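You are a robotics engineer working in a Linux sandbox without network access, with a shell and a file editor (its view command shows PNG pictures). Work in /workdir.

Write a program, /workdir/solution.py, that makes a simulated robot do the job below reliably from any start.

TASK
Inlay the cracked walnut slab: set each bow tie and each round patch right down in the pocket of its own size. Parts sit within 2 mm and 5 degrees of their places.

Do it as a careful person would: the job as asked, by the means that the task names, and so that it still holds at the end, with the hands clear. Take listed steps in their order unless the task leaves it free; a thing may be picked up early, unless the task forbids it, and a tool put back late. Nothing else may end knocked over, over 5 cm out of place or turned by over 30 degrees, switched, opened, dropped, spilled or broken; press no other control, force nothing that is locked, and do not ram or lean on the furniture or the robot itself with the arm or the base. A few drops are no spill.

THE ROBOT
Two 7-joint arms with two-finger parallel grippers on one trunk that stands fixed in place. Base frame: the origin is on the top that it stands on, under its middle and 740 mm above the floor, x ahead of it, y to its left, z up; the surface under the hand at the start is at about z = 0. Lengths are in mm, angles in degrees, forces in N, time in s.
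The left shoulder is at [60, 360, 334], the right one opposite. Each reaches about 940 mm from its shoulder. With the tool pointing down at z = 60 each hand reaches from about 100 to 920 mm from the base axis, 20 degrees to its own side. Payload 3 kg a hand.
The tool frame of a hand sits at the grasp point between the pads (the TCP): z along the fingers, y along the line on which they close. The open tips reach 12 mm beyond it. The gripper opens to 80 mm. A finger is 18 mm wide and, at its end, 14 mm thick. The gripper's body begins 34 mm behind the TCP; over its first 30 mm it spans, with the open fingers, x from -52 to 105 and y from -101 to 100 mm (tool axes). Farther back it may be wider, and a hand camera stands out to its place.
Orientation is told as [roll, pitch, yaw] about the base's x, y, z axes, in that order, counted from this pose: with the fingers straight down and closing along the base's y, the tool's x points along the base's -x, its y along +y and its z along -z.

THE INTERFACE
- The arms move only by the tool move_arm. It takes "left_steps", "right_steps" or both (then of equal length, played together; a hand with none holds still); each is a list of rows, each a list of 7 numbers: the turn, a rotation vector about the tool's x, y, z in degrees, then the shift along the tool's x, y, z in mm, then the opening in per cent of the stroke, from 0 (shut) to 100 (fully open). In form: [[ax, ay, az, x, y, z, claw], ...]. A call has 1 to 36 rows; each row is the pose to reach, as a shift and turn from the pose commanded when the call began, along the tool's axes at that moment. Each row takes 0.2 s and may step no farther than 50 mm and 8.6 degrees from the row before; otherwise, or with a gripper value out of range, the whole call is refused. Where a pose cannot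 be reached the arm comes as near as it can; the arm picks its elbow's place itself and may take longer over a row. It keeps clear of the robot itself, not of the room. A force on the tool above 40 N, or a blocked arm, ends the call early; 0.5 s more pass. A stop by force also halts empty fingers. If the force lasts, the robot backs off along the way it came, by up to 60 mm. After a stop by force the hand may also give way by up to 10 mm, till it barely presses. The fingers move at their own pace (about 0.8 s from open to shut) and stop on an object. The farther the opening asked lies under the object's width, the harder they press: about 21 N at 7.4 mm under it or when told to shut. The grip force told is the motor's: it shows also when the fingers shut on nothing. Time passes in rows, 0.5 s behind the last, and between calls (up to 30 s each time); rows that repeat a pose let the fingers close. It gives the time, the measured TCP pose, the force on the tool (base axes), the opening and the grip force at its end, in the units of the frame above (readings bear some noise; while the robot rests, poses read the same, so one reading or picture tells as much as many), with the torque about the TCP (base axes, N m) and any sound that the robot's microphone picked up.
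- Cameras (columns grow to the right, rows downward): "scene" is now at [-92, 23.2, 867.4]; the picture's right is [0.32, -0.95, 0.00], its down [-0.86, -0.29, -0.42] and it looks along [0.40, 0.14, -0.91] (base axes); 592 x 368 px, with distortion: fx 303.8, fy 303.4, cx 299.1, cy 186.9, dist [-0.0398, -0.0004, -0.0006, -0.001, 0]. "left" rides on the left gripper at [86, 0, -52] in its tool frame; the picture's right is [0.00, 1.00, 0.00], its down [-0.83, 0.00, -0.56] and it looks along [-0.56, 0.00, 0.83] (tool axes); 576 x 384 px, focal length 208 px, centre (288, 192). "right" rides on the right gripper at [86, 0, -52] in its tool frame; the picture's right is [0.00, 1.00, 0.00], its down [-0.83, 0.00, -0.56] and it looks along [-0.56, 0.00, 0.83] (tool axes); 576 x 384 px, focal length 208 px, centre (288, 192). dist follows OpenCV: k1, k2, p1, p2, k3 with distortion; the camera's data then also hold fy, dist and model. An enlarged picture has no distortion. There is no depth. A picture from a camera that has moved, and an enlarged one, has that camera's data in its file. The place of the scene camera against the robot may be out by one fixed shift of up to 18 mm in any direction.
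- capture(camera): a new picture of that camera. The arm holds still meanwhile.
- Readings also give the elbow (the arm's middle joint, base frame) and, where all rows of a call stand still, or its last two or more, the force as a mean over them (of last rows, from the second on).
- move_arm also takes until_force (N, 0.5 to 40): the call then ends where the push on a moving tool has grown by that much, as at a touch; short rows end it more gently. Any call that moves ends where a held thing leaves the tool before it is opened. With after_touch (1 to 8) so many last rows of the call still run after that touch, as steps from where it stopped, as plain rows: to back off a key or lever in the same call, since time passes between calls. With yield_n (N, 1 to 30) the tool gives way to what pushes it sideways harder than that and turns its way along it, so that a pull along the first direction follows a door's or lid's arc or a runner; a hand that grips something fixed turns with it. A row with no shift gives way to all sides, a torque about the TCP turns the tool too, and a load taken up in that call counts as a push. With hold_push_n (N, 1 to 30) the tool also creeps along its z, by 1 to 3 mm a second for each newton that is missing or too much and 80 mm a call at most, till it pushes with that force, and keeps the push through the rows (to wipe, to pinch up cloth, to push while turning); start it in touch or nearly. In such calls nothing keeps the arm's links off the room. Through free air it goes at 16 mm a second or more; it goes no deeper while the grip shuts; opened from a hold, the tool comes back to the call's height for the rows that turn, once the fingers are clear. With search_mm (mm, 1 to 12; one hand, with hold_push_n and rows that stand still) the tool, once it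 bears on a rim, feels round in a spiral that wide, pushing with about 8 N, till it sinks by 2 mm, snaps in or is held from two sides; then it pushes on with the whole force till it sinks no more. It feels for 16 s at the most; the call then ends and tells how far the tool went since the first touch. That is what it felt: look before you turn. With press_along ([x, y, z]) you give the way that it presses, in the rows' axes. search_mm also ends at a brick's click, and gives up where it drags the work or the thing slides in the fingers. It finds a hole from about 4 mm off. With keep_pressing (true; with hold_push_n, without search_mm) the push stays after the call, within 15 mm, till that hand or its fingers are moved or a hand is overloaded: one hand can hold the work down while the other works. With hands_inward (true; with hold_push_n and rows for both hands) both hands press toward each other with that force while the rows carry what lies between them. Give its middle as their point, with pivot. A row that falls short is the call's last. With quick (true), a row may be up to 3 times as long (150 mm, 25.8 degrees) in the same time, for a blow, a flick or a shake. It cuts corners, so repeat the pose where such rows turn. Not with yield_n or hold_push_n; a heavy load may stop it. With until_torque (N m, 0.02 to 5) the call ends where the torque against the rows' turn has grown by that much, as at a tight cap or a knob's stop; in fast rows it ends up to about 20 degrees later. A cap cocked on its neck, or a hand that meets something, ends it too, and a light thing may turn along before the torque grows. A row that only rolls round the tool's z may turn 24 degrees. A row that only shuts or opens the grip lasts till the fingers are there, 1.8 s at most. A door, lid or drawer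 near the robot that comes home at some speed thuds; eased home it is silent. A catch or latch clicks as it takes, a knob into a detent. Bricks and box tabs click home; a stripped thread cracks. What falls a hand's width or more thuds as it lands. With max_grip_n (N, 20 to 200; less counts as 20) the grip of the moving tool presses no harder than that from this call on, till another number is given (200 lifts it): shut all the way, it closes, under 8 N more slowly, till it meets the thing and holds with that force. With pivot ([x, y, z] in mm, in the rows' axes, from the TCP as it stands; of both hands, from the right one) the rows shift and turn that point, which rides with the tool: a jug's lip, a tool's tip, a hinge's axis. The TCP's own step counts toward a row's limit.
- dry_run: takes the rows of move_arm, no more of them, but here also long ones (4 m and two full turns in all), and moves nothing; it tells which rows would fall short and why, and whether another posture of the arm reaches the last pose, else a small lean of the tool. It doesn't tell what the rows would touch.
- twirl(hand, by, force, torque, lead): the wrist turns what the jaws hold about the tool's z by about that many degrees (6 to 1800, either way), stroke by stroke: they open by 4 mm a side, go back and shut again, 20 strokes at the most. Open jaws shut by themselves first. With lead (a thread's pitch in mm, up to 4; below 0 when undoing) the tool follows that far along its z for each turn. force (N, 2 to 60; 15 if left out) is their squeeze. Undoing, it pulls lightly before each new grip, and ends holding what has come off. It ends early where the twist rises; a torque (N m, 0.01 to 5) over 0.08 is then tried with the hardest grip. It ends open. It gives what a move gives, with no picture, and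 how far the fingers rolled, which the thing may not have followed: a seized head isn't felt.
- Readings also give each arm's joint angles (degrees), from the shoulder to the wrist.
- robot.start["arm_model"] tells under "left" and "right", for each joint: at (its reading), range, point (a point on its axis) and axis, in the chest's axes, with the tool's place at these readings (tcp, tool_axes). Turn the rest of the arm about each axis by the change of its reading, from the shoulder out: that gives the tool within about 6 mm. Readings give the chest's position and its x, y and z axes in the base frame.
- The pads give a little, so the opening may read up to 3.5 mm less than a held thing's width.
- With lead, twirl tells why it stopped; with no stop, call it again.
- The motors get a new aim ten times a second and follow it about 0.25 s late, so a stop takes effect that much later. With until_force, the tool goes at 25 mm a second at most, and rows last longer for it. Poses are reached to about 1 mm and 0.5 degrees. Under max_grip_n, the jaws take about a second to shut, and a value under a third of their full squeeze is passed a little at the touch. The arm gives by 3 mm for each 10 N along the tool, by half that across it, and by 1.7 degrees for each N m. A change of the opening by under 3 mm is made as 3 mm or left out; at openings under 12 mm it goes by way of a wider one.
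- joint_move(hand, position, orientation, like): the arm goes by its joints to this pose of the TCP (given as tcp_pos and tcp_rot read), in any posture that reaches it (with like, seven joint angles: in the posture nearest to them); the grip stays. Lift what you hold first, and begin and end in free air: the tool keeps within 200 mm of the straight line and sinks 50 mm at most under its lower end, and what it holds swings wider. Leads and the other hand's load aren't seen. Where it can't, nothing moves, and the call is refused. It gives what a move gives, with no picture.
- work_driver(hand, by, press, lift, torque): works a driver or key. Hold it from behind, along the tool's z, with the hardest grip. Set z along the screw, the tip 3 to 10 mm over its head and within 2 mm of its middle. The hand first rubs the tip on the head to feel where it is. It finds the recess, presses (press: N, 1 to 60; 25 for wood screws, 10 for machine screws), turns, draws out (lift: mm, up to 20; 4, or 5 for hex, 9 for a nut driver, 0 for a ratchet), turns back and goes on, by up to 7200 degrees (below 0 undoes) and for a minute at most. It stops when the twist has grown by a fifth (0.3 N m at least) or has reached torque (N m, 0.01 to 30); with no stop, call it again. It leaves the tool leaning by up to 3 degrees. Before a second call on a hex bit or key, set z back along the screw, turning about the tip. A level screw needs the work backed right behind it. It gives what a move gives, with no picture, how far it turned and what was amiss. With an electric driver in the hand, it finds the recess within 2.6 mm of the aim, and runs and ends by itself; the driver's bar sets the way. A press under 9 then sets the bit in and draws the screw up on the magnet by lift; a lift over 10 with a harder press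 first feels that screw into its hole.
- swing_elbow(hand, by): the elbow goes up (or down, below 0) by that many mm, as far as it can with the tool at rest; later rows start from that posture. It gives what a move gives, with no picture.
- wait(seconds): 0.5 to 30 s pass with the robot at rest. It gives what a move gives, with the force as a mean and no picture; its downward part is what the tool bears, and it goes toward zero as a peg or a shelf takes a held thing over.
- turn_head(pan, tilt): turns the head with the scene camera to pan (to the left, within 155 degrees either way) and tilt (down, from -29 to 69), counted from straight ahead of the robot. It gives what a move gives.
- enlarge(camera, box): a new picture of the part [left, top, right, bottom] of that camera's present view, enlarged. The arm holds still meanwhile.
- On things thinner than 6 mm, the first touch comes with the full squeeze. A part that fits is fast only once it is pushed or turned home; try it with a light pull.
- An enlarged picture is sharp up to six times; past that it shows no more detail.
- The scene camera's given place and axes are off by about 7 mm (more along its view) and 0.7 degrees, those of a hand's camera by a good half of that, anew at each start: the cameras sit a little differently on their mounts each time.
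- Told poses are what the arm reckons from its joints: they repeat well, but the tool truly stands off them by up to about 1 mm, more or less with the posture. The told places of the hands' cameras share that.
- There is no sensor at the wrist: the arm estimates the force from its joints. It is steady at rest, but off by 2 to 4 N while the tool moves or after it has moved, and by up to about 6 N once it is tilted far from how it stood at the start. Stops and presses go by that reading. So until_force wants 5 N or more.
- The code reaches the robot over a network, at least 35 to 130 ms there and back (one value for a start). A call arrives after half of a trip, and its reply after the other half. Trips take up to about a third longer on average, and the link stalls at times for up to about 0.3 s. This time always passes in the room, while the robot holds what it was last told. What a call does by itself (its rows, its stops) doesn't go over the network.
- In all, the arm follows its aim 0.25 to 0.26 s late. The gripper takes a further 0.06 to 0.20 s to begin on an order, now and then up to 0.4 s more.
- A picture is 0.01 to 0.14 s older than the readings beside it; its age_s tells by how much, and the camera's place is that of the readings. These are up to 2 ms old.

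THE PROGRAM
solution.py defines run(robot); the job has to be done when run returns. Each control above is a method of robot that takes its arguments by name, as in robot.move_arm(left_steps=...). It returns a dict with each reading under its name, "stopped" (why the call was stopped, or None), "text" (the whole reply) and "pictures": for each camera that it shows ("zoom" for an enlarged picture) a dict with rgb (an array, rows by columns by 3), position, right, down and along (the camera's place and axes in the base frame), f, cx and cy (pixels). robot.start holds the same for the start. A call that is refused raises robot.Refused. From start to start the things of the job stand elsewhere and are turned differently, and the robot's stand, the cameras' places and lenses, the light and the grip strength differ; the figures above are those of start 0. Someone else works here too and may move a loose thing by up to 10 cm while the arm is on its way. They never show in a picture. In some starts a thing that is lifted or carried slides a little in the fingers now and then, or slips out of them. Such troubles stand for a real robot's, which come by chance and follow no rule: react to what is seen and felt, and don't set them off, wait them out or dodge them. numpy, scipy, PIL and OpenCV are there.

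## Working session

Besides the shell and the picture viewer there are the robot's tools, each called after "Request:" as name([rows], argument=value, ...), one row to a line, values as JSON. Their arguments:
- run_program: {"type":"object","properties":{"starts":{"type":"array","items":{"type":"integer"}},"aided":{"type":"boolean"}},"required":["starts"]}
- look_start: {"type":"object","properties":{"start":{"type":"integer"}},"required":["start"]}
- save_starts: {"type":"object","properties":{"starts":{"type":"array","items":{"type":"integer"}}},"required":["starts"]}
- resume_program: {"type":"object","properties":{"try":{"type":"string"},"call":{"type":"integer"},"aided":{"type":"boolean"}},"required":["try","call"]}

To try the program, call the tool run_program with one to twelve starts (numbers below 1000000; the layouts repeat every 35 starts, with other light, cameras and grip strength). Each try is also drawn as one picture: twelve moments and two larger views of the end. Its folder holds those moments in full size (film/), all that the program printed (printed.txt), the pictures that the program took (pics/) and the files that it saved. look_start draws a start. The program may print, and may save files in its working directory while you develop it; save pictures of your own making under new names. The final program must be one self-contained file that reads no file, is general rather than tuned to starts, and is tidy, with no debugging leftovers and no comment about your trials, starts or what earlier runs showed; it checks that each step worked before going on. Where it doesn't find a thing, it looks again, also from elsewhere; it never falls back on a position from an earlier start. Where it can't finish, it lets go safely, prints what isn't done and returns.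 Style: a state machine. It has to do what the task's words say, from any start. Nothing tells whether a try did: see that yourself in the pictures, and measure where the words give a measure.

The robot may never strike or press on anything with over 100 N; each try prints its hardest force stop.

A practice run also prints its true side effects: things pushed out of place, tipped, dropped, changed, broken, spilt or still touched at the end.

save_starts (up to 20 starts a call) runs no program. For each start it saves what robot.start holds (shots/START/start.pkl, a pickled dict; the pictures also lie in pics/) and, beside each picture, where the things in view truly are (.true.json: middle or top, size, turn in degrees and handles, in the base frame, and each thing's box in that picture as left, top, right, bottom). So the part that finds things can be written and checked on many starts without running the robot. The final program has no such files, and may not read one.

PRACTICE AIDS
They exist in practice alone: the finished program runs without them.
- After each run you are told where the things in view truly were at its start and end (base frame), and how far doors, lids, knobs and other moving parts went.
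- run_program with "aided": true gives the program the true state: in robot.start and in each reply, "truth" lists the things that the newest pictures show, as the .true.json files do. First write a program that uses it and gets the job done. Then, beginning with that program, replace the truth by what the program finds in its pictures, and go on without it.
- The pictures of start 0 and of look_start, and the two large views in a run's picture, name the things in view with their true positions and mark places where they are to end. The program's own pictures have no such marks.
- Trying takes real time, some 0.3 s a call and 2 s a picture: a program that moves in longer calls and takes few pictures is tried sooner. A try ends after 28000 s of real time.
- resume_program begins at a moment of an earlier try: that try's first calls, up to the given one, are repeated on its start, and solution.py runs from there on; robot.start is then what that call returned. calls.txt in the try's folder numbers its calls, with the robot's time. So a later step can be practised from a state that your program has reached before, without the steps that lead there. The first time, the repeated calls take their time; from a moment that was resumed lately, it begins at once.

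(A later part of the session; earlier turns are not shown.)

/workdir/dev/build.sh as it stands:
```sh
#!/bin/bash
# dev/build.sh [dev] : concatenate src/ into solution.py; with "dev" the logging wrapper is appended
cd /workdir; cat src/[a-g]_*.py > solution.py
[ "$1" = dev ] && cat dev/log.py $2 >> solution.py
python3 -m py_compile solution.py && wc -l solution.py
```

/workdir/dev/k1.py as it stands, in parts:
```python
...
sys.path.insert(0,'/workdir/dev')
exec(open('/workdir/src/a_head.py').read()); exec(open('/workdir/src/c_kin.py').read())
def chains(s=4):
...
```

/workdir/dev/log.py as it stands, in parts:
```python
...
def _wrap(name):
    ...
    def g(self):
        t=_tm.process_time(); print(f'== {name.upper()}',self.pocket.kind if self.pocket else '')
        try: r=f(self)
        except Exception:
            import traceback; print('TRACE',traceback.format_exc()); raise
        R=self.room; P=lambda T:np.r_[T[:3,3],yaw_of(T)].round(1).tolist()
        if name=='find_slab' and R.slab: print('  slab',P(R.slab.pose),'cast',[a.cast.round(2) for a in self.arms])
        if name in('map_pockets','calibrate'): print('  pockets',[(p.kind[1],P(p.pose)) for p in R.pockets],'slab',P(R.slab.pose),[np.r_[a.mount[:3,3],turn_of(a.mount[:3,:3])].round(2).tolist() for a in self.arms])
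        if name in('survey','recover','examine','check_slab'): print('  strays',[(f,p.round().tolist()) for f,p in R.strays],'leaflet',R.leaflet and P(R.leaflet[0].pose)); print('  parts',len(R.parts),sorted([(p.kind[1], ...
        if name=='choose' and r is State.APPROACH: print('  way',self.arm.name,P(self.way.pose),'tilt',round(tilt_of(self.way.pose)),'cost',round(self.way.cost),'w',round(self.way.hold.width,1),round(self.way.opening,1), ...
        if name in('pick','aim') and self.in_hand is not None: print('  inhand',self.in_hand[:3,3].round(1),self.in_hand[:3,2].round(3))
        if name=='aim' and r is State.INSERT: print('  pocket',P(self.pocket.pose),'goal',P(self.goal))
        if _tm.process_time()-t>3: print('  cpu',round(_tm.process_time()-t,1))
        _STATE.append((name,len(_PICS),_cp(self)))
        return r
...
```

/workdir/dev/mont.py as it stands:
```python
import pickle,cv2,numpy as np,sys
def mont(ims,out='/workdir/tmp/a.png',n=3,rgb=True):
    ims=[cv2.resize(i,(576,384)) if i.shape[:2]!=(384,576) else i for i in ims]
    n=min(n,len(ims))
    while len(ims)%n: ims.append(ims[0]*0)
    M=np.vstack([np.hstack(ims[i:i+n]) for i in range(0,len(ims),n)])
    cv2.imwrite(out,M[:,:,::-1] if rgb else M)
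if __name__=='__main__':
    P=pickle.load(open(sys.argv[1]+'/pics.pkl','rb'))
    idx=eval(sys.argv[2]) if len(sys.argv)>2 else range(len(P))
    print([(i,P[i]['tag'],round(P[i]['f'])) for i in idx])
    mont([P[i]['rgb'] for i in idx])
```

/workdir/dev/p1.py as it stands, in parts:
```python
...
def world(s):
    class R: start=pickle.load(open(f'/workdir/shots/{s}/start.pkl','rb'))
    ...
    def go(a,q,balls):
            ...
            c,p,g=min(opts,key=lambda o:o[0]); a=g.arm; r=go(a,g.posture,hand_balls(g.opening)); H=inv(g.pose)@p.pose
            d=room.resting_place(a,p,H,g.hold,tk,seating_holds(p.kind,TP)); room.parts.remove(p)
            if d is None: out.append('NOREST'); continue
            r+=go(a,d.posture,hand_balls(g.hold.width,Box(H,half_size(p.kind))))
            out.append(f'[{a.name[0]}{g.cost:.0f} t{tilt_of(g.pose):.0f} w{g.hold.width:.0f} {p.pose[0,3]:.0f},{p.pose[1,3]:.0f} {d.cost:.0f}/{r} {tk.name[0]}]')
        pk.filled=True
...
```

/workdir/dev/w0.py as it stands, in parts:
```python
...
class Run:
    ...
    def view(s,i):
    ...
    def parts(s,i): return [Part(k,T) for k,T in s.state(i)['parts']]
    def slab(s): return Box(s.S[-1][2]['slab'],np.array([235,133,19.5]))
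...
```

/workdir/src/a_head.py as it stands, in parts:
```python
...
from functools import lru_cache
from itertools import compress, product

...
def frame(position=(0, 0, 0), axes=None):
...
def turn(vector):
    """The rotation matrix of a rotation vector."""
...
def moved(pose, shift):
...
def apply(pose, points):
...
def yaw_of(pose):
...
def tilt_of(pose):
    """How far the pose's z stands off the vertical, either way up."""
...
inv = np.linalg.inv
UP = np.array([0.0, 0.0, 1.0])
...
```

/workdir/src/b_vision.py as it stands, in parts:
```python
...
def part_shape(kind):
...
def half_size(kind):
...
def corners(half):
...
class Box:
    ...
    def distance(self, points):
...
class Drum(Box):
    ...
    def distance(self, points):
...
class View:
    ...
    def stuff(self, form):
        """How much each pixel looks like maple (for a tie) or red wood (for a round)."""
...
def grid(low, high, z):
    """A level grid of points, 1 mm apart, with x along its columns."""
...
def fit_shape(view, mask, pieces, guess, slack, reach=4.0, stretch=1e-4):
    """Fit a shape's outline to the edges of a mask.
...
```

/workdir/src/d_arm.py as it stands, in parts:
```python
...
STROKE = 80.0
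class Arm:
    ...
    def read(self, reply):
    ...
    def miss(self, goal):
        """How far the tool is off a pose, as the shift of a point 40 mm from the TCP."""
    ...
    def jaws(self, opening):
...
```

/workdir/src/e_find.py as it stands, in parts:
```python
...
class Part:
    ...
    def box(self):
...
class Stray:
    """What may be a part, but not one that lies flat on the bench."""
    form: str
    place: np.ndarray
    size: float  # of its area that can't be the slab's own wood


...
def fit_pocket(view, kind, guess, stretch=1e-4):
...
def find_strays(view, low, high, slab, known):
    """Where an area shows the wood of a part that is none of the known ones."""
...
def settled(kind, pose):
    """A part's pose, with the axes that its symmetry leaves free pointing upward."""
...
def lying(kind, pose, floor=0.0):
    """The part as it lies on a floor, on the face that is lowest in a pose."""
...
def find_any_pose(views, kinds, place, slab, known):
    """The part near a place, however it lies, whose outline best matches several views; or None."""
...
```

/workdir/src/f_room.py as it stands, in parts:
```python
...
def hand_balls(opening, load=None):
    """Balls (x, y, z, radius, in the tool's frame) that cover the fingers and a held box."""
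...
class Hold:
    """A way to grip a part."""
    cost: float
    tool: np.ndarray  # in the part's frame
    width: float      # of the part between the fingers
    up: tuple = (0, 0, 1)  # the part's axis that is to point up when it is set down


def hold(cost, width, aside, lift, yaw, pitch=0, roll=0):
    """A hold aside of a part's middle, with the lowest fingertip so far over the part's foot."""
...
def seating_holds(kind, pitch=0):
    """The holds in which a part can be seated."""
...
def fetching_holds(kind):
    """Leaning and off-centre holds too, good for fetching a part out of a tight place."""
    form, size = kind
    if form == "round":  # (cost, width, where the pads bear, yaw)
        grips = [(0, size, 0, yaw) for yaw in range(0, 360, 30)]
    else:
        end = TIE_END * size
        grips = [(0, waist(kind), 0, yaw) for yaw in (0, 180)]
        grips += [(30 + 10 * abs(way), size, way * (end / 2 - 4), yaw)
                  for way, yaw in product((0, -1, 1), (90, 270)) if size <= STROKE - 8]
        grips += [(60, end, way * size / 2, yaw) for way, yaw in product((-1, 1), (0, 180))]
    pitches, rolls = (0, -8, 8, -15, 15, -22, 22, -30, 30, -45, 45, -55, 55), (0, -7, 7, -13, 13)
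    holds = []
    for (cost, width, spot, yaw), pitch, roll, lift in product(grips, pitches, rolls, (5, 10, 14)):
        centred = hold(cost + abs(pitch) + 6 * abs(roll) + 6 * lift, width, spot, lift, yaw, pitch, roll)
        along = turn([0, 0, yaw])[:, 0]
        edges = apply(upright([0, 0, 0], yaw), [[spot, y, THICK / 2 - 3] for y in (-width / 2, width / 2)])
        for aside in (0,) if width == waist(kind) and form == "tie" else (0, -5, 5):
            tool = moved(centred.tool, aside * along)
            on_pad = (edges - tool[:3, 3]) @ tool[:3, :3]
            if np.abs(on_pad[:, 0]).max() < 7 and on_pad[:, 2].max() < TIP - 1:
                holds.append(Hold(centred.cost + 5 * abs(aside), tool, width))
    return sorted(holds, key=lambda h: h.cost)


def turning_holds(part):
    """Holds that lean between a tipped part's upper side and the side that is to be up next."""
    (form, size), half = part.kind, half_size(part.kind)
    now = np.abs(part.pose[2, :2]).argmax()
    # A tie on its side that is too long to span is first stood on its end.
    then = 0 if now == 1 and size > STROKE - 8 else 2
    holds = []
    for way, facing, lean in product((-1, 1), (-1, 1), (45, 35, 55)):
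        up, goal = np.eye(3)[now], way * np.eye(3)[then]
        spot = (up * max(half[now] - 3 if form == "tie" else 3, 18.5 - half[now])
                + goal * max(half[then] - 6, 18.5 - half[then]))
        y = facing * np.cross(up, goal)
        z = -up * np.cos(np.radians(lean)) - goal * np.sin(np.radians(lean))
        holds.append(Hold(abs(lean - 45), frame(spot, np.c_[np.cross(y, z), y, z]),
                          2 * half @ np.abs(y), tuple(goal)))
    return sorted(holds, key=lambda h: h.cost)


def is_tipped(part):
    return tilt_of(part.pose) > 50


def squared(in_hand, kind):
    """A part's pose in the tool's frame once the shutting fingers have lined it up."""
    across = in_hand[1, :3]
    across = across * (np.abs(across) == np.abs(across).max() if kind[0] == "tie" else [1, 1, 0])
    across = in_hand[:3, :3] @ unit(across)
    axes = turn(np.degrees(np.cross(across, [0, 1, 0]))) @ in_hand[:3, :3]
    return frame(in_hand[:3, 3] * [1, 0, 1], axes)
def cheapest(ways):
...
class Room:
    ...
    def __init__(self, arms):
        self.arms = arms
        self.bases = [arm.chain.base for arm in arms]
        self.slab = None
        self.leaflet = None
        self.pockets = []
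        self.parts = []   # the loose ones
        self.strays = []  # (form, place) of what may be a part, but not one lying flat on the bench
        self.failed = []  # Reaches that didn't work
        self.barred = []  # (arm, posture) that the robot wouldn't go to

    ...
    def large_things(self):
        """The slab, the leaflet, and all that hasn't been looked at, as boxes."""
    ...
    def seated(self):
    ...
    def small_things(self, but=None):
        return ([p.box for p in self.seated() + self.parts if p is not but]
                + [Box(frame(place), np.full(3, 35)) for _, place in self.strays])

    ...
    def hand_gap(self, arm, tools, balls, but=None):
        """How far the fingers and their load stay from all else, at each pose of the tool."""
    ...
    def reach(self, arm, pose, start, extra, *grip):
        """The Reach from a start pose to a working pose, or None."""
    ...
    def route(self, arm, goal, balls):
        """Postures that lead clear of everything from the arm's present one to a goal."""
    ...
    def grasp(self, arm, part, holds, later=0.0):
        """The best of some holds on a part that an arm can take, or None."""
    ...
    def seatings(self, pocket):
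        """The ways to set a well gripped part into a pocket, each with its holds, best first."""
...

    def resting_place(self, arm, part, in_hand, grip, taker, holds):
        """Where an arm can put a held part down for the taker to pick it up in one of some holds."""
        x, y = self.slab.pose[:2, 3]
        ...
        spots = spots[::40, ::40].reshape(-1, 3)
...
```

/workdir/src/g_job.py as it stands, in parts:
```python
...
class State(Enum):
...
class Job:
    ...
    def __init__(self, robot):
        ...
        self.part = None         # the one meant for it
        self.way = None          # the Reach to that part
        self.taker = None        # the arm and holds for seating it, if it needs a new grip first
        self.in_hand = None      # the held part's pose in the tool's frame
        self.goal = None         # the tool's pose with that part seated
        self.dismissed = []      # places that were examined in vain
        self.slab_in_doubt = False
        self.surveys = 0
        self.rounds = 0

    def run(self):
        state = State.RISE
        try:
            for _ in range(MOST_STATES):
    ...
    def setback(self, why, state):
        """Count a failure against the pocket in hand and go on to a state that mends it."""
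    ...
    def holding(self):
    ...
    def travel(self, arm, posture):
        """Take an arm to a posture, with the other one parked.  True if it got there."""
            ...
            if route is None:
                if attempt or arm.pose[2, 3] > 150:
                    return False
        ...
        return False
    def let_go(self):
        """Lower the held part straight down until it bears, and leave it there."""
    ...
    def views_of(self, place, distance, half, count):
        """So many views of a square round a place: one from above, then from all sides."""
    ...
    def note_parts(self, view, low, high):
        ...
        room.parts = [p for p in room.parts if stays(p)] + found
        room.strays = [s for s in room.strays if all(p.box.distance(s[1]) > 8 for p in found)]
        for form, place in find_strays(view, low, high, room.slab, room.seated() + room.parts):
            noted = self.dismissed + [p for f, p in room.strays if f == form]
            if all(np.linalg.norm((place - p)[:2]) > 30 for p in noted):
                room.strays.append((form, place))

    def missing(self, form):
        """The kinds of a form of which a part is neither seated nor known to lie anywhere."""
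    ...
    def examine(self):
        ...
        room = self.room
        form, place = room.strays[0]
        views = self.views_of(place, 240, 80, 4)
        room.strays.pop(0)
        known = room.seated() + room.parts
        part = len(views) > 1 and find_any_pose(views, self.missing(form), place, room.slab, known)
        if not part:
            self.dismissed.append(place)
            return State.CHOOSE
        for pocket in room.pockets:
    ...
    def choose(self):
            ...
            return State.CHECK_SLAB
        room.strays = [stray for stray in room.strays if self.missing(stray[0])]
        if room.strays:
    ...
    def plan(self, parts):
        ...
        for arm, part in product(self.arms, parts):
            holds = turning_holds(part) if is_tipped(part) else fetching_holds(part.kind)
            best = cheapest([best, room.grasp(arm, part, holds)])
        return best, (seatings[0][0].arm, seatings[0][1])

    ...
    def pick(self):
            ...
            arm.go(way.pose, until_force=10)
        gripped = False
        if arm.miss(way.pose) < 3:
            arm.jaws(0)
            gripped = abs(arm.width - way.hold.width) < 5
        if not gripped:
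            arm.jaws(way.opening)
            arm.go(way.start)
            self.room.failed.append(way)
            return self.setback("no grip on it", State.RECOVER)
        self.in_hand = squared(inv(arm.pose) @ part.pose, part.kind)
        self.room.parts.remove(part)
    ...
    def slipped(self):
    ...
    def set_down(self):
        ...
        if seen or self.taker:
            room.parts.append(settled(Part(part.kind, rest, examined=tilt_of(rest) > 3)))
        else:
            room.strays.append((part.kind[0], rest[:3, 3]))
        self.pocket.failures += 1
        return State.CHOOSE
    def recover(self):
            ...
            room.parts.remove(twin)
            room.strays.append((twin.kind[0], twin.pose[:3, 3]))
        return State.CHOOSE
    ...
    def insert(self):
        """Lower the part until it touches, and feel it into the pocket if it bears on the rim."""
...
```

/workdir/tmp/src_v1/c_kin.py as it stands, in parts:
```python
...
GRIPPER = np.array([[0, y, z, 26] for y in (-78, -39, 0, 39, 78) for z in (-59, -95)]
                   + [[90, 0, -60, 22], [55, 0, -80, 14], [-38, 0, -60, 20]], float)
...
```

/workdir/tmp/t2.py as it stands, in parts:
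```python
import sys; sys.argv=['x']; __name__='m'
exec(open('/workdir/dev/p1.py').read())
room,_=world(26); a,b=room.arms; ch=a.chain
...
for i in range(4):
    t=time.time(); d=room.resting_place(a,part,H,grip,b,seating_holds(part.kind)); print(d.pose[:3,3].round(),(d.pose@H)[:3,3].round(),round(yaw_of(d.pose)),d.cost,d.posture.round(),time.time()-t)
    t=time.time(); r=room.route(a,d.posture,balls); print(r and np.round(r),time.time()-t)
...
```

```bash
cd /workdir; python3 - <<'E'
p='src/f_room.py'; s=open(p).read()
def rep(a,b,cnt=1):
    global s
    assert s.count(a)>=1,a
    s=s.replace(a,b)
rep('''    up: tuple = (0, 0, 1)  # the part's axis that is to point up when it is set down

''','''    up: tuple = (0, 0, 1)  # the part's direction that is to point up when it is set down

    def clears_bench(self, kind):
        """Whether the hand keeps off the bench when it sets the part down."""
        balls = np.vstack([GRIPPER, hand_balls(self.width + 12)])
        lowest = (apply(self.tool, balls[:, :3]) @ self.up - balls[:, 3]).min()
        return lowest + half_size(kind) @ np.abs(self.up) > 4.5

''')
rep('''                holds.append(Hold(centred.cost + 5 * abs(aside), tool, width))
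    return sorted(holds, key=lambda h: h.cost)
''','''                holds.append(Hold(centred.cost + 5 * abs(aside), tool, width))
    return sorted((h for h in holds if h.clears_bench(kind)), key=lambda h: h.cost)
''')
i=s.index('def turning_holds'); j=s.index('def is_tipped')
s=s[:i]+'''def turning_holds(part):
    """Holds that lean between a tipped part's upper side and the side that is to be up next.

    Where the hand can't make the whole quarter turn, the part falls the rest of the way.
    """
    (form, size), half = part.kind, half_size(part.kind)
    now = np.abs(part.pose[2, :2]).argmax()
    then = 0 if now == 1 and size > STROKE - 8 else 2  # too long to span: stand it on its end
    holds = []
    for way, side, lean, short in product((-1, 1), (-1, 1), (22, 35, 45), (0, 12, 24)):
        up, goal = np.eye(3)[now], way * np.eye(3)[then]
        y = side * np.cross(up, goal)
        z, last = -turn(lean * side * y) @ up, turn((90 - short) * side * y) @ up
        rise = half[now] - 3 if form == "tie" else 3
        spot = up * max(rise, 20 - half[now]) + goal * (half[then] - 6)
        tool = frame(spot, np.c_[np.cross(y, z), y, z])
        if then == 2 or not short:
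            holds.append(Hold(lean + 2 * short, tool, 2 * half @ np.abs(y), tuple(last)))
    return [h for h in holds if h.clears_bench(part.kind)]


def all_holds(part):
    """Every hold in which a part can be fetched and set down again, cheapest first."""
    turning = turning_holds(part) if tilt_of(part.pose) > 30 else []
    return sorted(fetching_holds(part.kind) + turning, key=lambda h: h.cost)


'''+s[j:]
rep("self.strays = []  # (form, place) of what may be a part, but not one lying flat on the bench","self.strays = []")
rep("[Box(frame(place), np.full(3, 35)) for _, place in self.strays]","[Box(frame(stray.place), np.full(3, 35)) for stray in self.strays]")
i=s.index('    def resting_place')
s=s[:i]+'''    def free_spots(self, part, arms):
        """Spots on the bench with room for a held part, the handiest for some arms first."""
        x, y = self.slab.pose[:2, 3]
        spots = grid([100, y - 520], [x + 260, y + 521], 0)[::20, ::20].reshape(-1, 3)
        boxes = [b for b in self.bases + self.large_things() + self.small_things(part)
                 if b.pose[2, 3] + b.half[2] > 1]
        room = np.min([b.distance(spots) for b in boxes], 0) - part.kind[1] / 2
        radii = np.array([np.linalg.norm((spots - a.chain.shoulder)[:, :2], axis=1) for a in arms])
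        rank = (4 * np.maximum(np.abs(radii - 520) - 120, 0).sum(0) + 2 * np.maximum(70 - room, 0)
                + 2 * np.maximum(280 - np.linalg.norm(spots, axis=1), 0)
                + 0.5 * np.linalg.norm(spots - part.pose[:3, 3], axis=1))
        spots = spots[np.argsort(rank)][room[np.argsort(rank)] > 22]
        while len(spots):
            yield spots[0]
            spots = spots[np.linalg.norm(spots - spots[0], axis=1) > 70]

    def resting_places(self, arm, part, in_hand, grip, taker, holds):
        """Reaches that put a held part where the taker can grip it in one of some holds."""
        righted = Rotation.align_vectors([UP], [grip.up])[0].as_matrix()
        height, fingers = part.box.half @ np.abs(grip.up), hand_balls(grip.width + 16)
        found = []
        for spot in islice(self.free_spots(part, (arm, taker)), 30):
            for yaw in range(0, 360, 45):
                rest = frame(spot + height * UP, turn([0, 0, yaw]) @ righted)
                pose, laid = rest @ inv(in_hand), lying(part.kind, rest)
                if self.hand_gap(arm, moved(pose, 8 * UP), fingers, but=part)[0] < 6:
                    continue
                down = self.reach(arm, pose, moved(pose, 55 * UP), 0)
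                up = down and self.grasp(taker, laid, all_holds(laid) if is_tipped(laid) else holds)
                if up:
                    down.cost += up.cost + 0.3 * np.abs(down.posture - arm.joints).max()
                    found.append(down)
            if sum(way.cost < 150 for way in found) > 2 or len(found) > 12:
                break
        return sorted(found, key=lambda way: way.cost)


'''
open(p,'w').write(s)

p='src/a_head.py'; s=open(p).read()
rep("import compress, product","import compress, islice, product"); open(p,'w').write(s)

p='src/g_job.py'; s=open(p).read()
rep("if attempt or arm.pose[2, 3] > 150:","if attempt or arm.pose[2, 3] > 110:")
rep('''        room.strays = [s for s in room.strays if all(p.box.distance(s[1]) > 8 for p in found)]
        for form, place in find_strays(view, low, high, room.slab, room.seated() + room.parts):
            noted = self.dismissed + [p for f, p in room.strays if f == form]
            if all(np.linalg.norm((place - p)[:2]) > 30 for p in noted):
                room.strays.append((form, place))
''','''        strays = [s for s in room.strays if all(p.box.distance(s.place) > 8 for p in found)]
        strays += find_strays(view, low, high, room.slab, room.seated() + room.parts)
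        room.strays = []
        for stray in sorted(strays, key=lambda s: -s.size):
            noted = [s.place for s in self.dismissed + room.strays if s.form == stray.form]
            if all(np.linalg.norm((stray.place - place)[:2]) > 30 for place in noted):
                room.strays.append(stray)
''')
rep('''        form, place = room.strays[0]
        views = self.views_of(place, 240, 80, 4)
        room.strays.pop(0)
        known = room.seated() + room.parts
        part = len(views) > 1 and find_any_pose(views, self.missing(form), place, room.slab, known)
        if not part:
            self.dismissed.append(place)
''','''        views = self.views_of(room.strays[0].place, 240, 80, 4)
        stray, known = room.strays.pop(0), room.seated() + room.parts
        kinds = self.missing(stray.form)
        part = len(views) > 1 and find_any_pose(views, kinds, stray.place, room.slab, known)
        if not part:
            self.dismissed.append(stray)
''')
rep("self.dismissed = []      # places that were examined in vain","self.dismissed = []      # strays that were examined in vain")
rep("if self.missing(stray[0])]","if self.missing(stray.form)]")
rep('''            holds = turning_holds(part) if is_tipped(part) else fetching_holds(part.kind)
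            best = cheapest([best, room.grasp(arm, part, holds)])
''','''            best = cheapest([best, room.grasp(arm, part, all_holds(part))])
''')
rep('''        gripped = False
        if arm.miss(way.pose) < 3:
            arm.jaws(0)
            gripped = abs(arm.width - way.hold.width) < 5
        if not gripped:
            arm.jaws(way.opening)
            arm.go(way.start)
            self.room.failed.append(way)
            return self.setback("no grip on it", State.RECOVER)
''','''        if arm.miss(way.pose) > 3:
            arm.go(way.start)
            self.room.failed += [way, way]
            return self.setback("the fingers don't get round it", State.CHOOSE)
        arm.jaws(0)
        if abs(arm.width - way.hold.width) > 5:
            arm.jaws(way.opening)
            arm.go(way.start)
            self.room.failed.append(way)
            return self.setback("no grip on it", State.RECOVER)
''')
rep('''        way = None
        for _ in range(4):
            option = room.resting_place(arm, part, self.in_hand, grip, *taker)
            if option is None or self.travel(arm, option.posture):
                way = option
                break
            if not self.holding():
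                return self.slipped()
            room.failed.append(option)
        if way is None:
            self.let_go()
''','''        ways = (room.resting_places(arm, part, self.in_hand, grip, *taker)
                or room.resting_places(arm, part, self.in_hand, grip, arm, all_holds(part)))
        for way in ways[:6]:
            if self.travel(arm, way.posture):
                break
            if not self.holding():
                return self.slipped()
        else:
            self.let_go()
''')
rep('''            room.parts.append(settled(Part(part.kind, rest, examined=tilt_of(rest) > 3)))
        else:
            room.strays.append((part.kind[0], rest[:3, 3]))
''','''            room.parts.append(lying(part.kind, rest))
        else:
            room.strays.append(Stray(part.kind[0], rest[:3, 3]))
''')
rep("room.strays.append((twin.kind[0], twin.pose[:3, 3]))","room.strays.insert(0, Stray(twin.kind[0], twin.pose[:3, 3]))")
open(p,'w').write(s)
p='src/e_find.py'; s=open(p).read()
rep("size: float  # of its area that can't be the slab's own wood","size: float = np.inf  # of its area that can't be the slab's own wood"); open(p,'w').write(s)
p='dev/log.py'; s=open(p).read()
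rep("[(f,p.round().tolist()) for f,p in R.strays]","[(s.form,s.place.round().tolist(),round(min(s.size,9999))) for s in R.strays]"); open(p,'w').write(s)
p='dev/p1.py'; s=open(p).read()
rep("d=room.resting_place(a,p,H,g.hold,tk,seating_holds(p.kind,TP))","d=next(iter(room.resting_places(a,p,H,g.hold,tk,seating_holds(p.kind,TP))),None)")
rep("{d.cost:.0f}/{r}","{d.cost:.0f}@{d.pose[0,3]:.0f},{d.pose[1,3]:.0f}/{r}"); open(p,'w').write(s)
E
sed -i 's/d=room.resting_place(a,part,H,grip,b,seating_holds(part.kind));/d=room.resting_places(a,part,H,grip,b,seating_holds(part.kind))[i];/' tmp/t2.py; python3 tmp/t2.py
cat > dev/p5.py <<'E'
import sys; __name__='m'
exec(open('/workdir/dev/p1.py').read())
rng=np.random.default_rng(int(sys.argv[1]))
for n in range(int(sys.argv[2])):
    s=int(rng.integers(35)); room,_=world(s); k=int(rng.integers(13)); pk=room.pockets[k]
    for a in room.arms: a.joints=a.parked
    for p in room.pockets[:k+1]:
        c=[q for q in room.parts if q.kind==p.kind]
        if c: room.parts.remove(c[0]); last=c[0]
        p.filled=p is not pk
    if not c: continue
    mode=rng.choice(['side','end']) if pk.kind[0]=='tie' else 'side'
    A=Rotation.from_euler('ZYX',[rng.uniform(0,360),*{'side':(0,90),'end':(90,0)}[mode]],degrees=True).as_matrix()
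    for _ in range(100):
        xy=last.pose[:3,3]+(pk.pose[:3,3]-last.pose[:3,3])*rng.uniform(0,1)+rng.normal(0,25,3); d=room.slab.distance(xy*[1,1,0]+20*UP)
        part=lying(pk.kind,frame(xy,A),39.*(d<0)); pts=apply(part.pose,corners(part.box.half))
        if (d<-19 or d>35) and min(b.distance(pts).min() for b in room.small_things()+room.bases)>3: break
    out=f'{s} {pk.kind} {mode} {part.pose[:3,3].round()}'; t=time.time()
    way,holds=room.seatings(pk)[0]
    while is_tipped(part):
        room.parts.append(part)
        g=cheapest([room.grasp(a,part,all_holds(part)) for a in room.arms]); room.parts.remove(part)
        if not g: out+=' NOGRASP'; break
        g.arm.joints=g.posture; H=inv(g.pose)@part.pose
        D=room.resting_places(g.arm,part,H,g.hold,way.arm,holds)
        out+=f' [{g.arm.name} c{g.cost:.0f} lean{tilt_of(g.pose):.0f} w{g.hold.width:.0f} short{np.degrees(np.arccos(np.abs(g.hold.up).max())):.0f}'
        if not D: out+=' NOREST'; break
        r=[room.route(g.arm,d.posture,hand_balls(g.hold.width,Box(H,part.box.half))) for d in D[:3]]
        out+=f' down c{D[0].cost:.0f} lean{tilt_of(D[0].pose):.0f} n{len(D)} routes {[x and len(x) for x in r]}]'; g.arm.joints=g.arm.parked
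        part=lying(part.kind,D[0].pose@H)
    print(out,f'{time.time()-t:.0f}s',flush=True)
E
(python3 dev/p5.py 0 20 > tmp/o1.txt 2>&1 &  python3 dev/p5.py 1 20 > tmp/o2.txt 2>&1; wait); cat tmp/o1.txt tmp/o2.txt
```

```text
[24.56140514 -0.26460261 34.49635055]
[ 438. -362.   17.] [ 480. -361.   11.] 1 93.75463888275006 [ 68.  67.   1.  58. -58.  54. -75.] 2.5956850051879883
[[ 27. -29.   2. 137.   1.  71.  -1.]
 [ 68.  67.   1.  58. -58.  54. -75.]] 0.6234066486358643
  X [3.] [3.] [26.]
  X [63.] [63.] [48.]
[ 390. -373.   17.] [ 420. -401.   11.] -44 121.15316476995321 [  94.   65.  -33.   86.   19.   -3. -155.] 3.236985921859741
[[  27.  -29.    2.  137.    1.   71.   -1.]
 [  94.   65.  -33.   86.   19.   -3. -155.]] 0.9785516262054443
  X [3.] [3.] [26.]
  X [15.] [15.] [55.]
[ 479. -400.   17.] [ 480. -441.   11.] -89 108.9890031922624 [ 61.  70.   1.  56.  58.  22. 103.] 3.626791477203369
[[ 27. -29.   2. 137.   1.  71.  -1.]
 [ 61.  70.   1.  56.  58.  22. 103.]] 0.7013120651245117
  X [3.] [3.] [26.]
  X [53.] [53.] [55.]
[ 350. -293.   17.] [ 380. -321.   11.] -44 163.98556946228248 [  98.   54.  -28.  108.   29.  -16. -167.] 3.6098155975341797
[[  27.  -29.    2.  137.    1.   71.   -1.]
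 [  98.   54.  -28.  108.   29.  -16. -167.]] 1.1449265480041504
  X [3.] [3.] [26.]
  X [9.] [9.] [55.]
[(48, array([ 445., -278.])), (72, array([ 518., -257.])), (60, array([ 209., -242.])), (72, array([379., 390.])), (60, array([468., 401.])), (20, array([518., 369.])), (48, array([276., 378.])), (20, array([259., 524.])), (35, array([281., 474.])), (30, array([ 250., -334.]))] [360.34857178  58.62585449  19.5       ]
29 ('round', 35) side [160. 144.  18.] [right c104 lean22 w35 short24 down c49 lean44 n7 routes [1, 2, 1]] 3s
17 ('tie', 48) end [ 372. -159.   24.] [right c53 lean22 w18 short12 down c102 lean56 n8 routes [1, 1, 1]] 2s
25 ('tie', 96) end [ 341. -316.   48.] [left c49 lean22 w36 short12 down c49 lean56 n5 routes [2, 3, 3]] 4s
26 ('tie', 96) end [ 326. -255.   48.] [left c64 lean22 w36 short12 down c108 lean56 n5 routes [1, 1, 2]] 3s
14 ('tie', 48) end [272. 358.  24.] [right c149 lean35 w18 short24 down c45 lean31 n6 routes [3, 3, 3]] 4s
19 ('round', 25) side [ 354. -264.   12.] [right c106 lean35 w25 short24 down c96 lean31 n6 routes [1, 1, 1]] 3s
3 ('tie', 96) end [ 289. -466.   48.] [left c114 lean45 w36 short12 down c51 lean33 n6 routes [3, 3, 4]] 5s
17 ('tie', 72) side [ 515. -118.   14.] [left c144 lean35 w72 short24 down c89 lean31 n3 routes [1, 3, 1]] 1s
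24 ('round', 20) side [324. 615.  10.] [left c86 lean22 w20 short24 down c65 lean44 n4 routes [3, 3, 3]] 7s
27 ('tie', 48) side [311. 468.   9.] [left c146 lean35 w48 short24 down c139 lean31 n9 routes [3, 3, 3]] 4s
28 ('tie', 96) end [ 340. -426.   48.] [left c56 lean22 w36 short12 down c50 lean56 n4 routes [2, 3, 3]] 4s
17 ('round', 20) side [281. 452.  10.] [left c150 lean22 w20 short24 down c57 lean44 n4 routes [3, 3, 2]] 5s
29 ('tie', 72) side [ 424. -502.   14.] [right c96 lean22 w72 short24 down c66 lean44 n3 routes [3, 3, 3]] 5s
29 ('tie', 72) end [341. 123.  36.] [right c49 lean22 w27 short12 down c88 lean56 n3 routes [1, 1, 2]] 1s
11 ('tie', 96) end [ 253. -511.   48.] [right c93 lean60 w19 short0 down c101 lean30 n7 routes [2, 1, 3]] 2s
19 ('tie', 60) side [400. 401.  11.] NOGRASP 1s
19 ('tie', 96) side [ 287. -162.   18.] [left c206 lean22 w21 short0 down c133 lean68 n13 routes [3, 3, 2]] [left c63 lean22 w36 short12 down c102 lean56 n4 routes [1, 1, 1]] 6s
16 ('tie', 48) side [311. 450.   9.] [left c114 lean22 w48 short24 down c113 lean44 n3 routes [3, 2, 2]] 2s
26 ('round', 25) side [ 304. -244.   12.] NOGRASP 2s
25 ('tie', 84) side [158. 207.  16.] NOGRASP 0s
16 ('tie', 48) end [303. 451.  24.] [left c76 lean35 w18 short12 down c114 lean43 n3 routes [2, 2, 3]] 3s
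33 ('round', 20) side [483. 435.  10.] [left c91 lean35 w20 short24 down c99 lean31 n4 routes [3, 3, 3]] 6s
33 ('tie', 48) side [295. 475.   9.] NOGRASP 1s
20 ('tie', 72) side [373. 144.  14.] NOGRASP 1s
33 ('round', 35) side [276. 483.  18.] [left c98 lean35 w35 short24 down c101 lean31 n4 routes [2, 3, 3]] 5s
18 ('round', 20) side [342. 261.  10.] [left c87 lean22 w20 short24 down c59 lean44 n6 routes [1, 1, 1]] 2s
30 ('tie', 48) end [221.  87.  24.] [right c52 lean22 w18 short12 down c106 lean56 n4 routes [1, 1, 1]] 1s
31 ('tie', 72) side [ 543. -184.   14.] [right c133 lean22 w72 short24 down c81 lean44 n3 routes [1, 1, 1]] 1s
33 ('round', 20) side [394. 538.  10.] [left c80 lean22 w20 short24 down c71 lean44 n4 routes [3, 3, 3]] 6s
14 ('tie', 48) side [ 427. -229.    9.] NOGRASP 1s
31 ('tie', 96) side [ 322. -236.   18.] [left c53 lean22 w21 short0 down c132 lean68 n14 routes [2, 2, 2]] [right c61 lean22 w36 short12 down c65 lean56 n3 routes [2, 2, 2]] 8s
5 ('round', 35) side [276. 489.  18.] [left c153 lean35 w35 short24 down c102 lean31 n4 routes [3, 3, 3]] 5s
12 ('round', 25) side [ 382. -155.   12.] [left c75 lean22 w25 short24 down c65 lean44 n4 routes [1, 1, 1]] 2s
24 ('tie', 48) side [ 508. -131.    9.] [right c114 lean22 w48 short24 down c47 lean44 n5 routes [2, 2, 2]] 2s
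18 ('tie', 48) end [178.  85.  24.] [right c62 lean22 w18 short12 down c92 lean56 n3 routes [1, 1, 2]] 1s
18 ('round', 20) side [328. 172.  10.] [right c77 lean22 w20 short24 down c55 lean44 n6 routes [1, 1, 1]] 2s
13 ('round', 35) side [194. 142.  18.] [right c99 lean22 w35 short24 down c58 lean44 n3 routes [1, 1, 1]] 2s
28 ('tie', 84) side [128.  65.  16.] [left c269 lean22 w21 short0 down c128 lean68 n14 routes [2, 2, 2]] [left c48 lean22 w32 short12 down c88 lean56 n5 routes [1, 1, 1]] 12s
19 ('tie', 96) end [ 234. -261.   48.] [left c71 lean22 w36 short12 down c93 lean56 n4 routes [3, 2, 2]] 2s
```

```bash
cd /workdir; python3 - <<'E'
p='src/f_room.py'; s=open(p).read()
i=s.index('def turning_holds'); j=s.index('def all_holds')
s=s[:i]+'''def turning_holds(part):
    """Holds that lean between a tipped part's upper side and the side that is to be up next.

    Where the hand can't make the whole quarter turn, the part falls the rest of the way.
    The dearest holds turn nothing; they only get the part to where there is room.
    """
    (form, size), half = part.kind, half_size(part.kind)
    now = np.abs(part.pose[2, :2]).argmax()
    if now == 1 and size > STROKE - 8:  # too long to span, so it is stood on its end first
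        ways = list(product([0], (22, 35, 45), [90]))
    else:
        ways = list(product([2], (22, 35, 45), (90, 78, 66)))
    ways += product({0, 1, 2} - {now}, (0, 22, 45), [0])
    holds = []
    for (then, lean, sweep), sign, side in product(ways, (-1, 1), (-1, 1)):
        up, goal = np.eye(3)[now], sign * np.eye(3)[then]
        axis = np.cross(up, goal)
        y, z = side * axis, -turn(lean * axis) @ up
        rise = half[now] - 3 if form == "tie" and (sweep or now == 0) else 3
        spot = up * max(rise, 20 - half[now]) + goal * (half[then] - 6) * (sweep > 0)
        holds.append(Hold(lean + 3 * (90 - sweep), frame(spot, np.c_[np.cross(y, z), y, z]),
                          2 * half @ np.abs(y), tuple(turn(sweep * axis) @ up)))
    return [h for h in holds if h.width <= STROKE - 8 and h.clears_bench(part.kind)]


'''+s[j:]
open(p,'w').write(s)
p='src/g_job.py'; s=open(p).read()
s=s.replace("grip, arm, all_holds(part)))","grip, arm, fetching_holds(part.kind)))"); open(p,'w').write(s)
E
sed -i 's/while is_tipped(part):/while is_tipped(part) and len(out)<400:/' dev/p5.py
(python3 dev/p5.py 0 20 > tmp/o1.txt 2>&1 &  python3 dev/p5.py 1 20 > tmp/o2.txt 2>&1; wait); cat tmp/o1.txt tmp/o2.txt | grep -E "NO|\] \[|Error|None"
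cat > dev/a3.py <<'E'
exec(open('/workdir/dev/w0.py').read())
for d in ('017_start4','017_start3','017_start26'):
    R=Run(d); out=[]
    for n,(name,k,st) in enumerate(R.S):
        if name=='aim' and n+1<len(R.S) and R.S[n+1][0]=='insert':
            old=R.S[n-1][2]['pockets']; i=next(i for i,(a,b) in enumerate(zip(old,st['pockets'])) if not np.array_equal(a[1],b[1])); kind=old[i][0]
            v=R.view(k-1); v.blockers.append(Box(R.tool(k-1)@st['in_hand'],half_size(kind)+1))
            f=fit_pocket(v,kind,old[i][1]); g=fit_pocket(v,kind,old[i][1],0.04); T=st['pockets'][i][1]
            h=fit_shape(R.view(k-2),R.view(k-2).stuff(kind[0]),part_shape(kind),R.tool(k-2)@R.S[n-1][2]['in_hand'],[3,2,3,3,6,3 if kind[0]=='tie' else 0],4)
            print(d,kind,'pocket d',(f.pose-T)[:2,3].round(2),round(yaw_of(f.pose)-yaw_of(T),2),'seen',round(f.seen,2),'agree',round(f.agree,2),'size err',round((g.scale-1)*kind[1],2),'| hand d',(h.pose-R.tool(k-2)@st['in_hand'])[:3,3].round(2),round(h.agree,2))
E
python3 dev/a3.py
```

```text
29 ('round', 35) side [160. 144.  18.] [right c128 lean22 w35 short24 down c49 lean44 n7 routes [1, 2, 1]] 3s
17 ('tie', 48) end [ 372. -159.   24.] [right c65 lean22 w18 short12 down c102 lean56 n8 routes [1, 1, 1]] 2s
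25 ('tie', 96) end [ 341. -316.   48.] [left c61 lean22 w36 short12 down c49 lean56 n5 routes [2, 3, 3]] 3s
26 ('tie', 96) end [ 326. -255.   48.] [left c76 lean22 w36 short12 down c108 lean56 n5 routes [1, 1, 2]] 3s
14 ('tie', 48) end [272. 358.  24.] [right c173 lean35 w18 short24 down c45 lean31 n6 routes [3, 3, 3]] 5s
19 ('round', 25) side [ 354. -264.   12.] [right c130 lean35 w25 short24 down c96 lean31 n6 routes [1, 1, 1]] 3s
3 ('tie', 96) end [ 289. -466.   48.] [left c126 lean45 w36 short12 down c51 lean33 n6 routes [3, 3, 4]] 5s
17 ('tie', 72) side [ 515. -118.   14.] [left c168 lean35 w72 short24 down c89 lean31 n3 routes [1, 3, 1]] 1s
24 ('round', 20) side [324. 615.  10.] [left c110 lean22 w20 short24 down c65 lean44 n4 routes [3, 3, 3]] 7s
27 ('tie', 48) side [311. 468.   9.] [left c170 lean35 w48 short24 down c139 lean31 n9 routes [3, 3, 3]] 4s
28 ('tie', 96) end [ 340. -426.   48.] [left c68 lean22 w36 short12 down c50 lean56 n4 routes [2, 3, 3]] 4s
17 ('round', 20) side [281. 452.  10.] [left c174 lean22 w20 short24 down c57 lean44 n4 routes [3, 3, 2]] 5s
29 ('tie', 72) side [ 424. -502.   14.] [right c120 lean22 w72 short24 down c66 lean44 n3 routes [3, 3, 3]] 5s
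29 ('tie', 72) end [341. 123.  36.] [right c61 lean22 w27 short12 down c88 lean56 n3 routes [1, 1, 2]] 1s
11 ('tie', 96) end [ 253. -511.   48.] [right c93 lean60 w19 short0 down c101 lean30 n7 routes [2, 1, 3]] 2s
19 ('tie', 60) side [400. 401.  11.] [left c366 lean45 w21 short0 down c174 lean45 n13 routes [3, 3, 3]] [right c105 lean22 w60 short24 down c69 lean44 n4 routes [1, 1, 1]] 10s
19 ('tie', 96) side [ 287. -162.   18.] [left c206 lean22 w21 short0 down c145 lean68 n13 routes [3, 3, 2]] [left c75 lean22 w36 short12 down c102 lean56 n4 routes [1, 1, 1]] 6s
16 ('tie', 48) side [311. 450.   9.] [left c138 lean22 w48 short24 down c113 lean44 n3 routes [3, 2, 2]] 2s
26 ('round', 25) side [ 304. -244.   12.] [left c271 lean0 w21 short0 down c151 lean0 n18 routes [1, 1, 1]] [left c130 lean22 w25 short24 down c96 lean44 n7 routes [2, 2, 1]] 15s
25 ('tie', 84) side [158. 207.  16.] [left c404 lean0 w21 short0 down c113 lean0 n13 routes [2, 2, 2]] [left c25 lean22 w21 short0 down c148 lean68 n16 routes [2, 2, 3]] [right c70 lean22 w32 short12 down c59 lean56 n7 routes [4, 3, 3]] 14s
16 ('tie', 48) end [303. 451.  24.] [left c88 lean35 w18 short12 down c114 lean43 n3 routes [2, 2, 3]] 3s
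33 ('round', 20) side [483. 435.  10.] [left c115 lean35 w20 short24 down c99 lean31 n4 routes [3, 3, 3]] 5s
33 ('tie', 48) side [295. 475.   9.] [left c361 lean0 w21 short0 down c147 lean0 n18 routes [3, 3, 2]] [right c102 lean22 w48 short24 down c77 lean44 n4 routes [1, 1, 1]] 11s
20 ('tie', 72) side [373. 144.  14.] [right c285 lean0 w21 short0 down c212 lean0 n13 routes [1, 1, 1]] [right c153 lean22 w72 short24 down c68 lean44 n4 routes [3, 1, 2]] 7s
33 ('round', 35) side [276. 483.  18.] [left c122 lean35 w35 short24 down c101 lean31 n4 routes [2, 3, 3]] 5s
18 ('round', 20) side [342. 261.  10.] [left c111 lean22 w20 short24 down c59 lean44 n6 routes [1, 1, 1]] 2s
30 ('tie', 48) end [221.  87.  24.] [right c64 lean22 w18 short12 down c106 lean56 n4 routes [1, 1, 1]] 1s
31 ('tie', 72) side [ 543. -184.   14.] [right c157 lean22 w72 short24 down c81 lean44 n3 routes [1, 1, 1]] 1s
33 ('round', 20) side [394. 538.  10.] [left c104 lean22 w20 short24 down c71 lean44 n4 routes [3, 3, 3]] 6s
14 ('tie', 48) side [ 427. -229.    9.] [right c271 lean0 w21 short0 down c162 lean0 n16 routes [1, 1, 1]] [right c151 lean22 w48 short24 down c77 lean44 n3 routes [1, 1, 1]] 7s
31 ('tie', 96) side [ 322. -236.   18.] [left c53 lean22 w21 short0 down c148 lean68 n14 routes [2, 2, 2]] [right c76 lean22 w36 short12 down c66 lean56 n3 routes [2, 2, 2]] 8s
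5 ('round', 35) side [276. 489.  18.] [left c177 lean35 w35 short24 down c102 lean31 n4 routes [3, 3, 3]] 6s
12 ('round', 25) side [ 382. -155.   12.] [left c99 lean22 w25 short24 down c65 lean44 n4 routes [1, 1, 1]] 3s
24 ('tie', 48) side [ 508. -131.    9.] [right c138 lean22 w48 short24 down c47 lean44 n5 routes [2, 2, 2]] 2s
18 ('tie', 48) end [178.  85.  24.] [right c74 lean22 w18 short12 down c92 lean56 n3 routes [1, 1, 2]] 2s
18 ('round', 20) side [328. 172.  10.] [right c101 lean22 w20 short24 down c55 lean44 n6 routes [1, 1, 1]] 2s
13 ('round', 35) side [194. 142.  18.] [right c123 lean22 w35 short24 down c58 lean44 n3 routes [1, 1, 1]] 2s
28 ('tie', 84) side [128.  65.  16.] [left c269 lean22 w21 short0 down c140 lean68 n14 routes [2, 2, 2]] [left c60 lean22 w32 short12 down c88 lean56 n5 routes [1, 1, 1]] 12s
19 ('tie', 96) end [ 234. -261.   48.] [left c83 lean22 w36 short12 down c93 lean56 n4 routes [3, 2, 2]] 2s
017_start4 ('tie', 96) pocket d [-0.    0.13] 0.19 seen 0.67 agree 0.95 size err -2.79 | hand d [ 0.   -0.01 -0.01] 0.97
017_start4 ('tie', 84) pocket d [ 0.51 -0.05] -0.02 seen 0.69 agree 0.98 size err -2.78 | hand d [ 0.   -0.02 -0.  ] 0.99
017_start4 ('tie', 72) pocket d [0. 0.] -0.0 seen 0.71 agree 1.0 size err 0.25 | hand d [-0.02  0.   -0.02] 1.0
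017_start4 ('tie', 72) pocket d [ 0. -0.] 0.0 seen 0.73 agree 0.97 size err -2.63 | hand d [0.   0.05 0.04] 0.81
017_start4 ('tie', 60) pocket d [ 0.06 -0.01] -0.05 seen 0.77 agree 0.97 size err 0.57 | hand d [ 0.01 -0.02  0.01] 0.83
017_start4 ('tie', 60) pocket d [ 0.03 -0.01] -0.01 seen 0.7 agree 0.97 size err 0.51 | hand d [-0.07  0.03 -0.28] 0.94
017_start4 ('tie', 48) pocket d [ 0.07 -0.03] -0.02 seen 0.74 agree 0.97 size err -7.95 | hand d [-0.06  0.02 -0.06] 0.96
017_start4 ('tie', 48) pocket d [-0.02 -0.01] -0.01 seen 0.76 agree 1.0 size err 0.29 | hand d [ 0.    0.   -0.01] 0.99
017_start4 ('round', 35) pocket d [-0.    0.01] 0.0 seen 0.86 agree 0.82 size err -0.09 | hand d [-0. -0. -0.] 0.91
017_start4 ('round', 30) pocket d [-0.01 -0.  ] 0.0 seen 0.98 agree 0.84 size err -0.0 | hand d [-0.01  0.02 -0.  ] 0.89
017_start4 ('round', 25) pocket d [0. 0.] -0.0 seen 1.0 agree 0.98 size err -0.0 | hand d [ 0.   -0.02 -0.01] 0.99
017_start4 ('round', 20) pocket d [ 0.   -0.01] -0.0 seen 1.0 agree 0.97 size err 0.04 | hand d [-0.02  0.03 -0.02] 0.99
017_start4 ('round', 20) pocket d [-0.02 -0.03] 0.0 seen 1.0 agree 1.0 size err 0.09 | hand d [ 0.02  0.02 -0.03] 1.0
017_start3 ('tie', 96) pocket d [-0.01  0.  ] -0.0 seen 0.52 agree 0.93 size err -2.44 | hand d [-0.01 -0.03 -0.02] 1.0
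017_start3 ('tie', 84) pocket d [ 0.33 -0.03] 0.03 seen 0.68 agree 0.98 size err -1.98 | hand d [-0.   -0.01  0.01] 0.99
017_start3 ('tie', 72) pocket d [0.02 0.01] 0.04 seen 0.68 agree 1.0 size err 0.72 | hand d [-0.01 -0.   -0.01] 0.99
017_start3 ('tie', 72) pocket d [0. 0.] -0.0 seen 0.69 agree 0.96 size err -0.01 | hand d [ 0.   -0.03 -0.  ] 1.0
017_start3 ('tie', 60) pocket d [ 0.12 -0.02] -0.16 seen 0.73 agree 0.97 size err -2.79 | hand d [ 0.   -0.04 -0.  ] 1.0
017_start3 ('tie', 48) pocket d [-0.16  0.07] -0.15 seen 0.73 agree 1.0 size err 0.54 | hand d [-0.02  0.01  0.01] 1.0
017_start3 ('tie', 48) pocket d [-0.02 -0.  ] -0.0 seen 0.77 agree 1.0 size err 0.23 | hand d [ 0.01  0.   -0.  ] 0.99
017_start3 ('round', 35) pocket d [0.01 0.  ] 0.0 seen 0.82 agree 0.96 size err -0.11 | hand d [-0.02  0.01  0.02] 0.87
017_start3 ('round', 30) pocket d [ 0.   -0.01] -0.0 seen 0.78 agree 1.0 size err -0.08 | hand d [ 0.03 -0.01 -0.03] 0.99
017_start3 ('round', 25) pocket d [0.01 0.  ] 0.0 seen 1.0 agree 0.79 size err -0.05 | hand d [-0.04 -0.01  0.03] 0.83
017_start3 ('round', 20) pocket d [0.05 0.03] -0.0 seen 1.0 agree 1.0 size err 0.14 | hand d [-0.03  0.07 -0.  ] 0.99
017_start3 ('round', 20) pocket d [-0.01  0.  ] 0.0 seen 1.0 agree 1.0 size err 0.02 | hand d [ 0.   -0.05 -0.03] 0.97
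017_start26 ('tie', 96) pocket d [-0.02  0.01] -0.01 seen 0.49 agree 0.95 size err -1.7 | hand d [-0.    0.01  0.  ] 1.0
017_start26 ('tie', 84) pocket d [-0.29  0.03] 0.02 seen 0.68 agree 0.97 size err -1.87 | hand d [-0.02 -0.01 -0.02] 1.0
017_start26 ('tie', 72) pocket d [0. 0.] -0.01 seen 0.7 agree 0.99 size err 0.3 | hand d [-0.02  0.03 -0.03] 1.0
017_start26 ('tie', 60) pocket d [-0.02  0.  ] -0.01 seen 0.69 agree 0.99 size err 0.55 | hand d [0.01 0.01 0.  ] 0.96
017_start26 ('tie', 60) pocket d [ 0.05 -0.01] -0.06 seen 0.72 agree 0.96 size err 0.52 | hand d [-0.01  0.   -0.  ] 1.0
017_start26 ('tie', 48) pocket d [ 0.19 -0.02] 0.16 seen 0.73 agree 0.99 size err -3.5 | hand d [-0.02  0.04 -0.02] 0.96
017_start26 ('tie', 48) pocket d [ 0.24 -0.04] -0.19 seen 0.73 agree 0.95 size err -1.99 | hand d [-0.02  0.02 -0.03] 0.99
017_start26 ('round', 35) pocket d [-0.02  0.01] 0.0 seen 0.91 agree 1.0 size err 0.21 | hand d [0.01 0.03 0.01] 0.96
017_start26 ('round', 30) pocket d [-0.03  0.  ] 0.0 seen 0.71 agree 1.0 size err 0.11 | hand d [-0.01 -0.07  0.01] 0.96
017_start26 ('round', 25) pocket d [-0.03  0.02] 0.0 seen 1.0 agree 1.0 size err 0.16 | hand d [ 0.   -0.02 -0.01] 1.0
017_start26 ('round', 20) pocket d [-0.03  0.07] 0.0 seen 1.0 agree 0.98 size err 0.2 | hand d [-0.07 -0.13 -0.05] 1.0
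017_start26 ('round', 20) pocket d [0.03 0.05] 0.0 seen 1.0 agree 1.0 size err 0.18 | hand d [-0.02  0.01 -0.  ] 0.97
```

```bash
cd /workdir; dev/build.sh dev
```

```text
1944 solution.py
```

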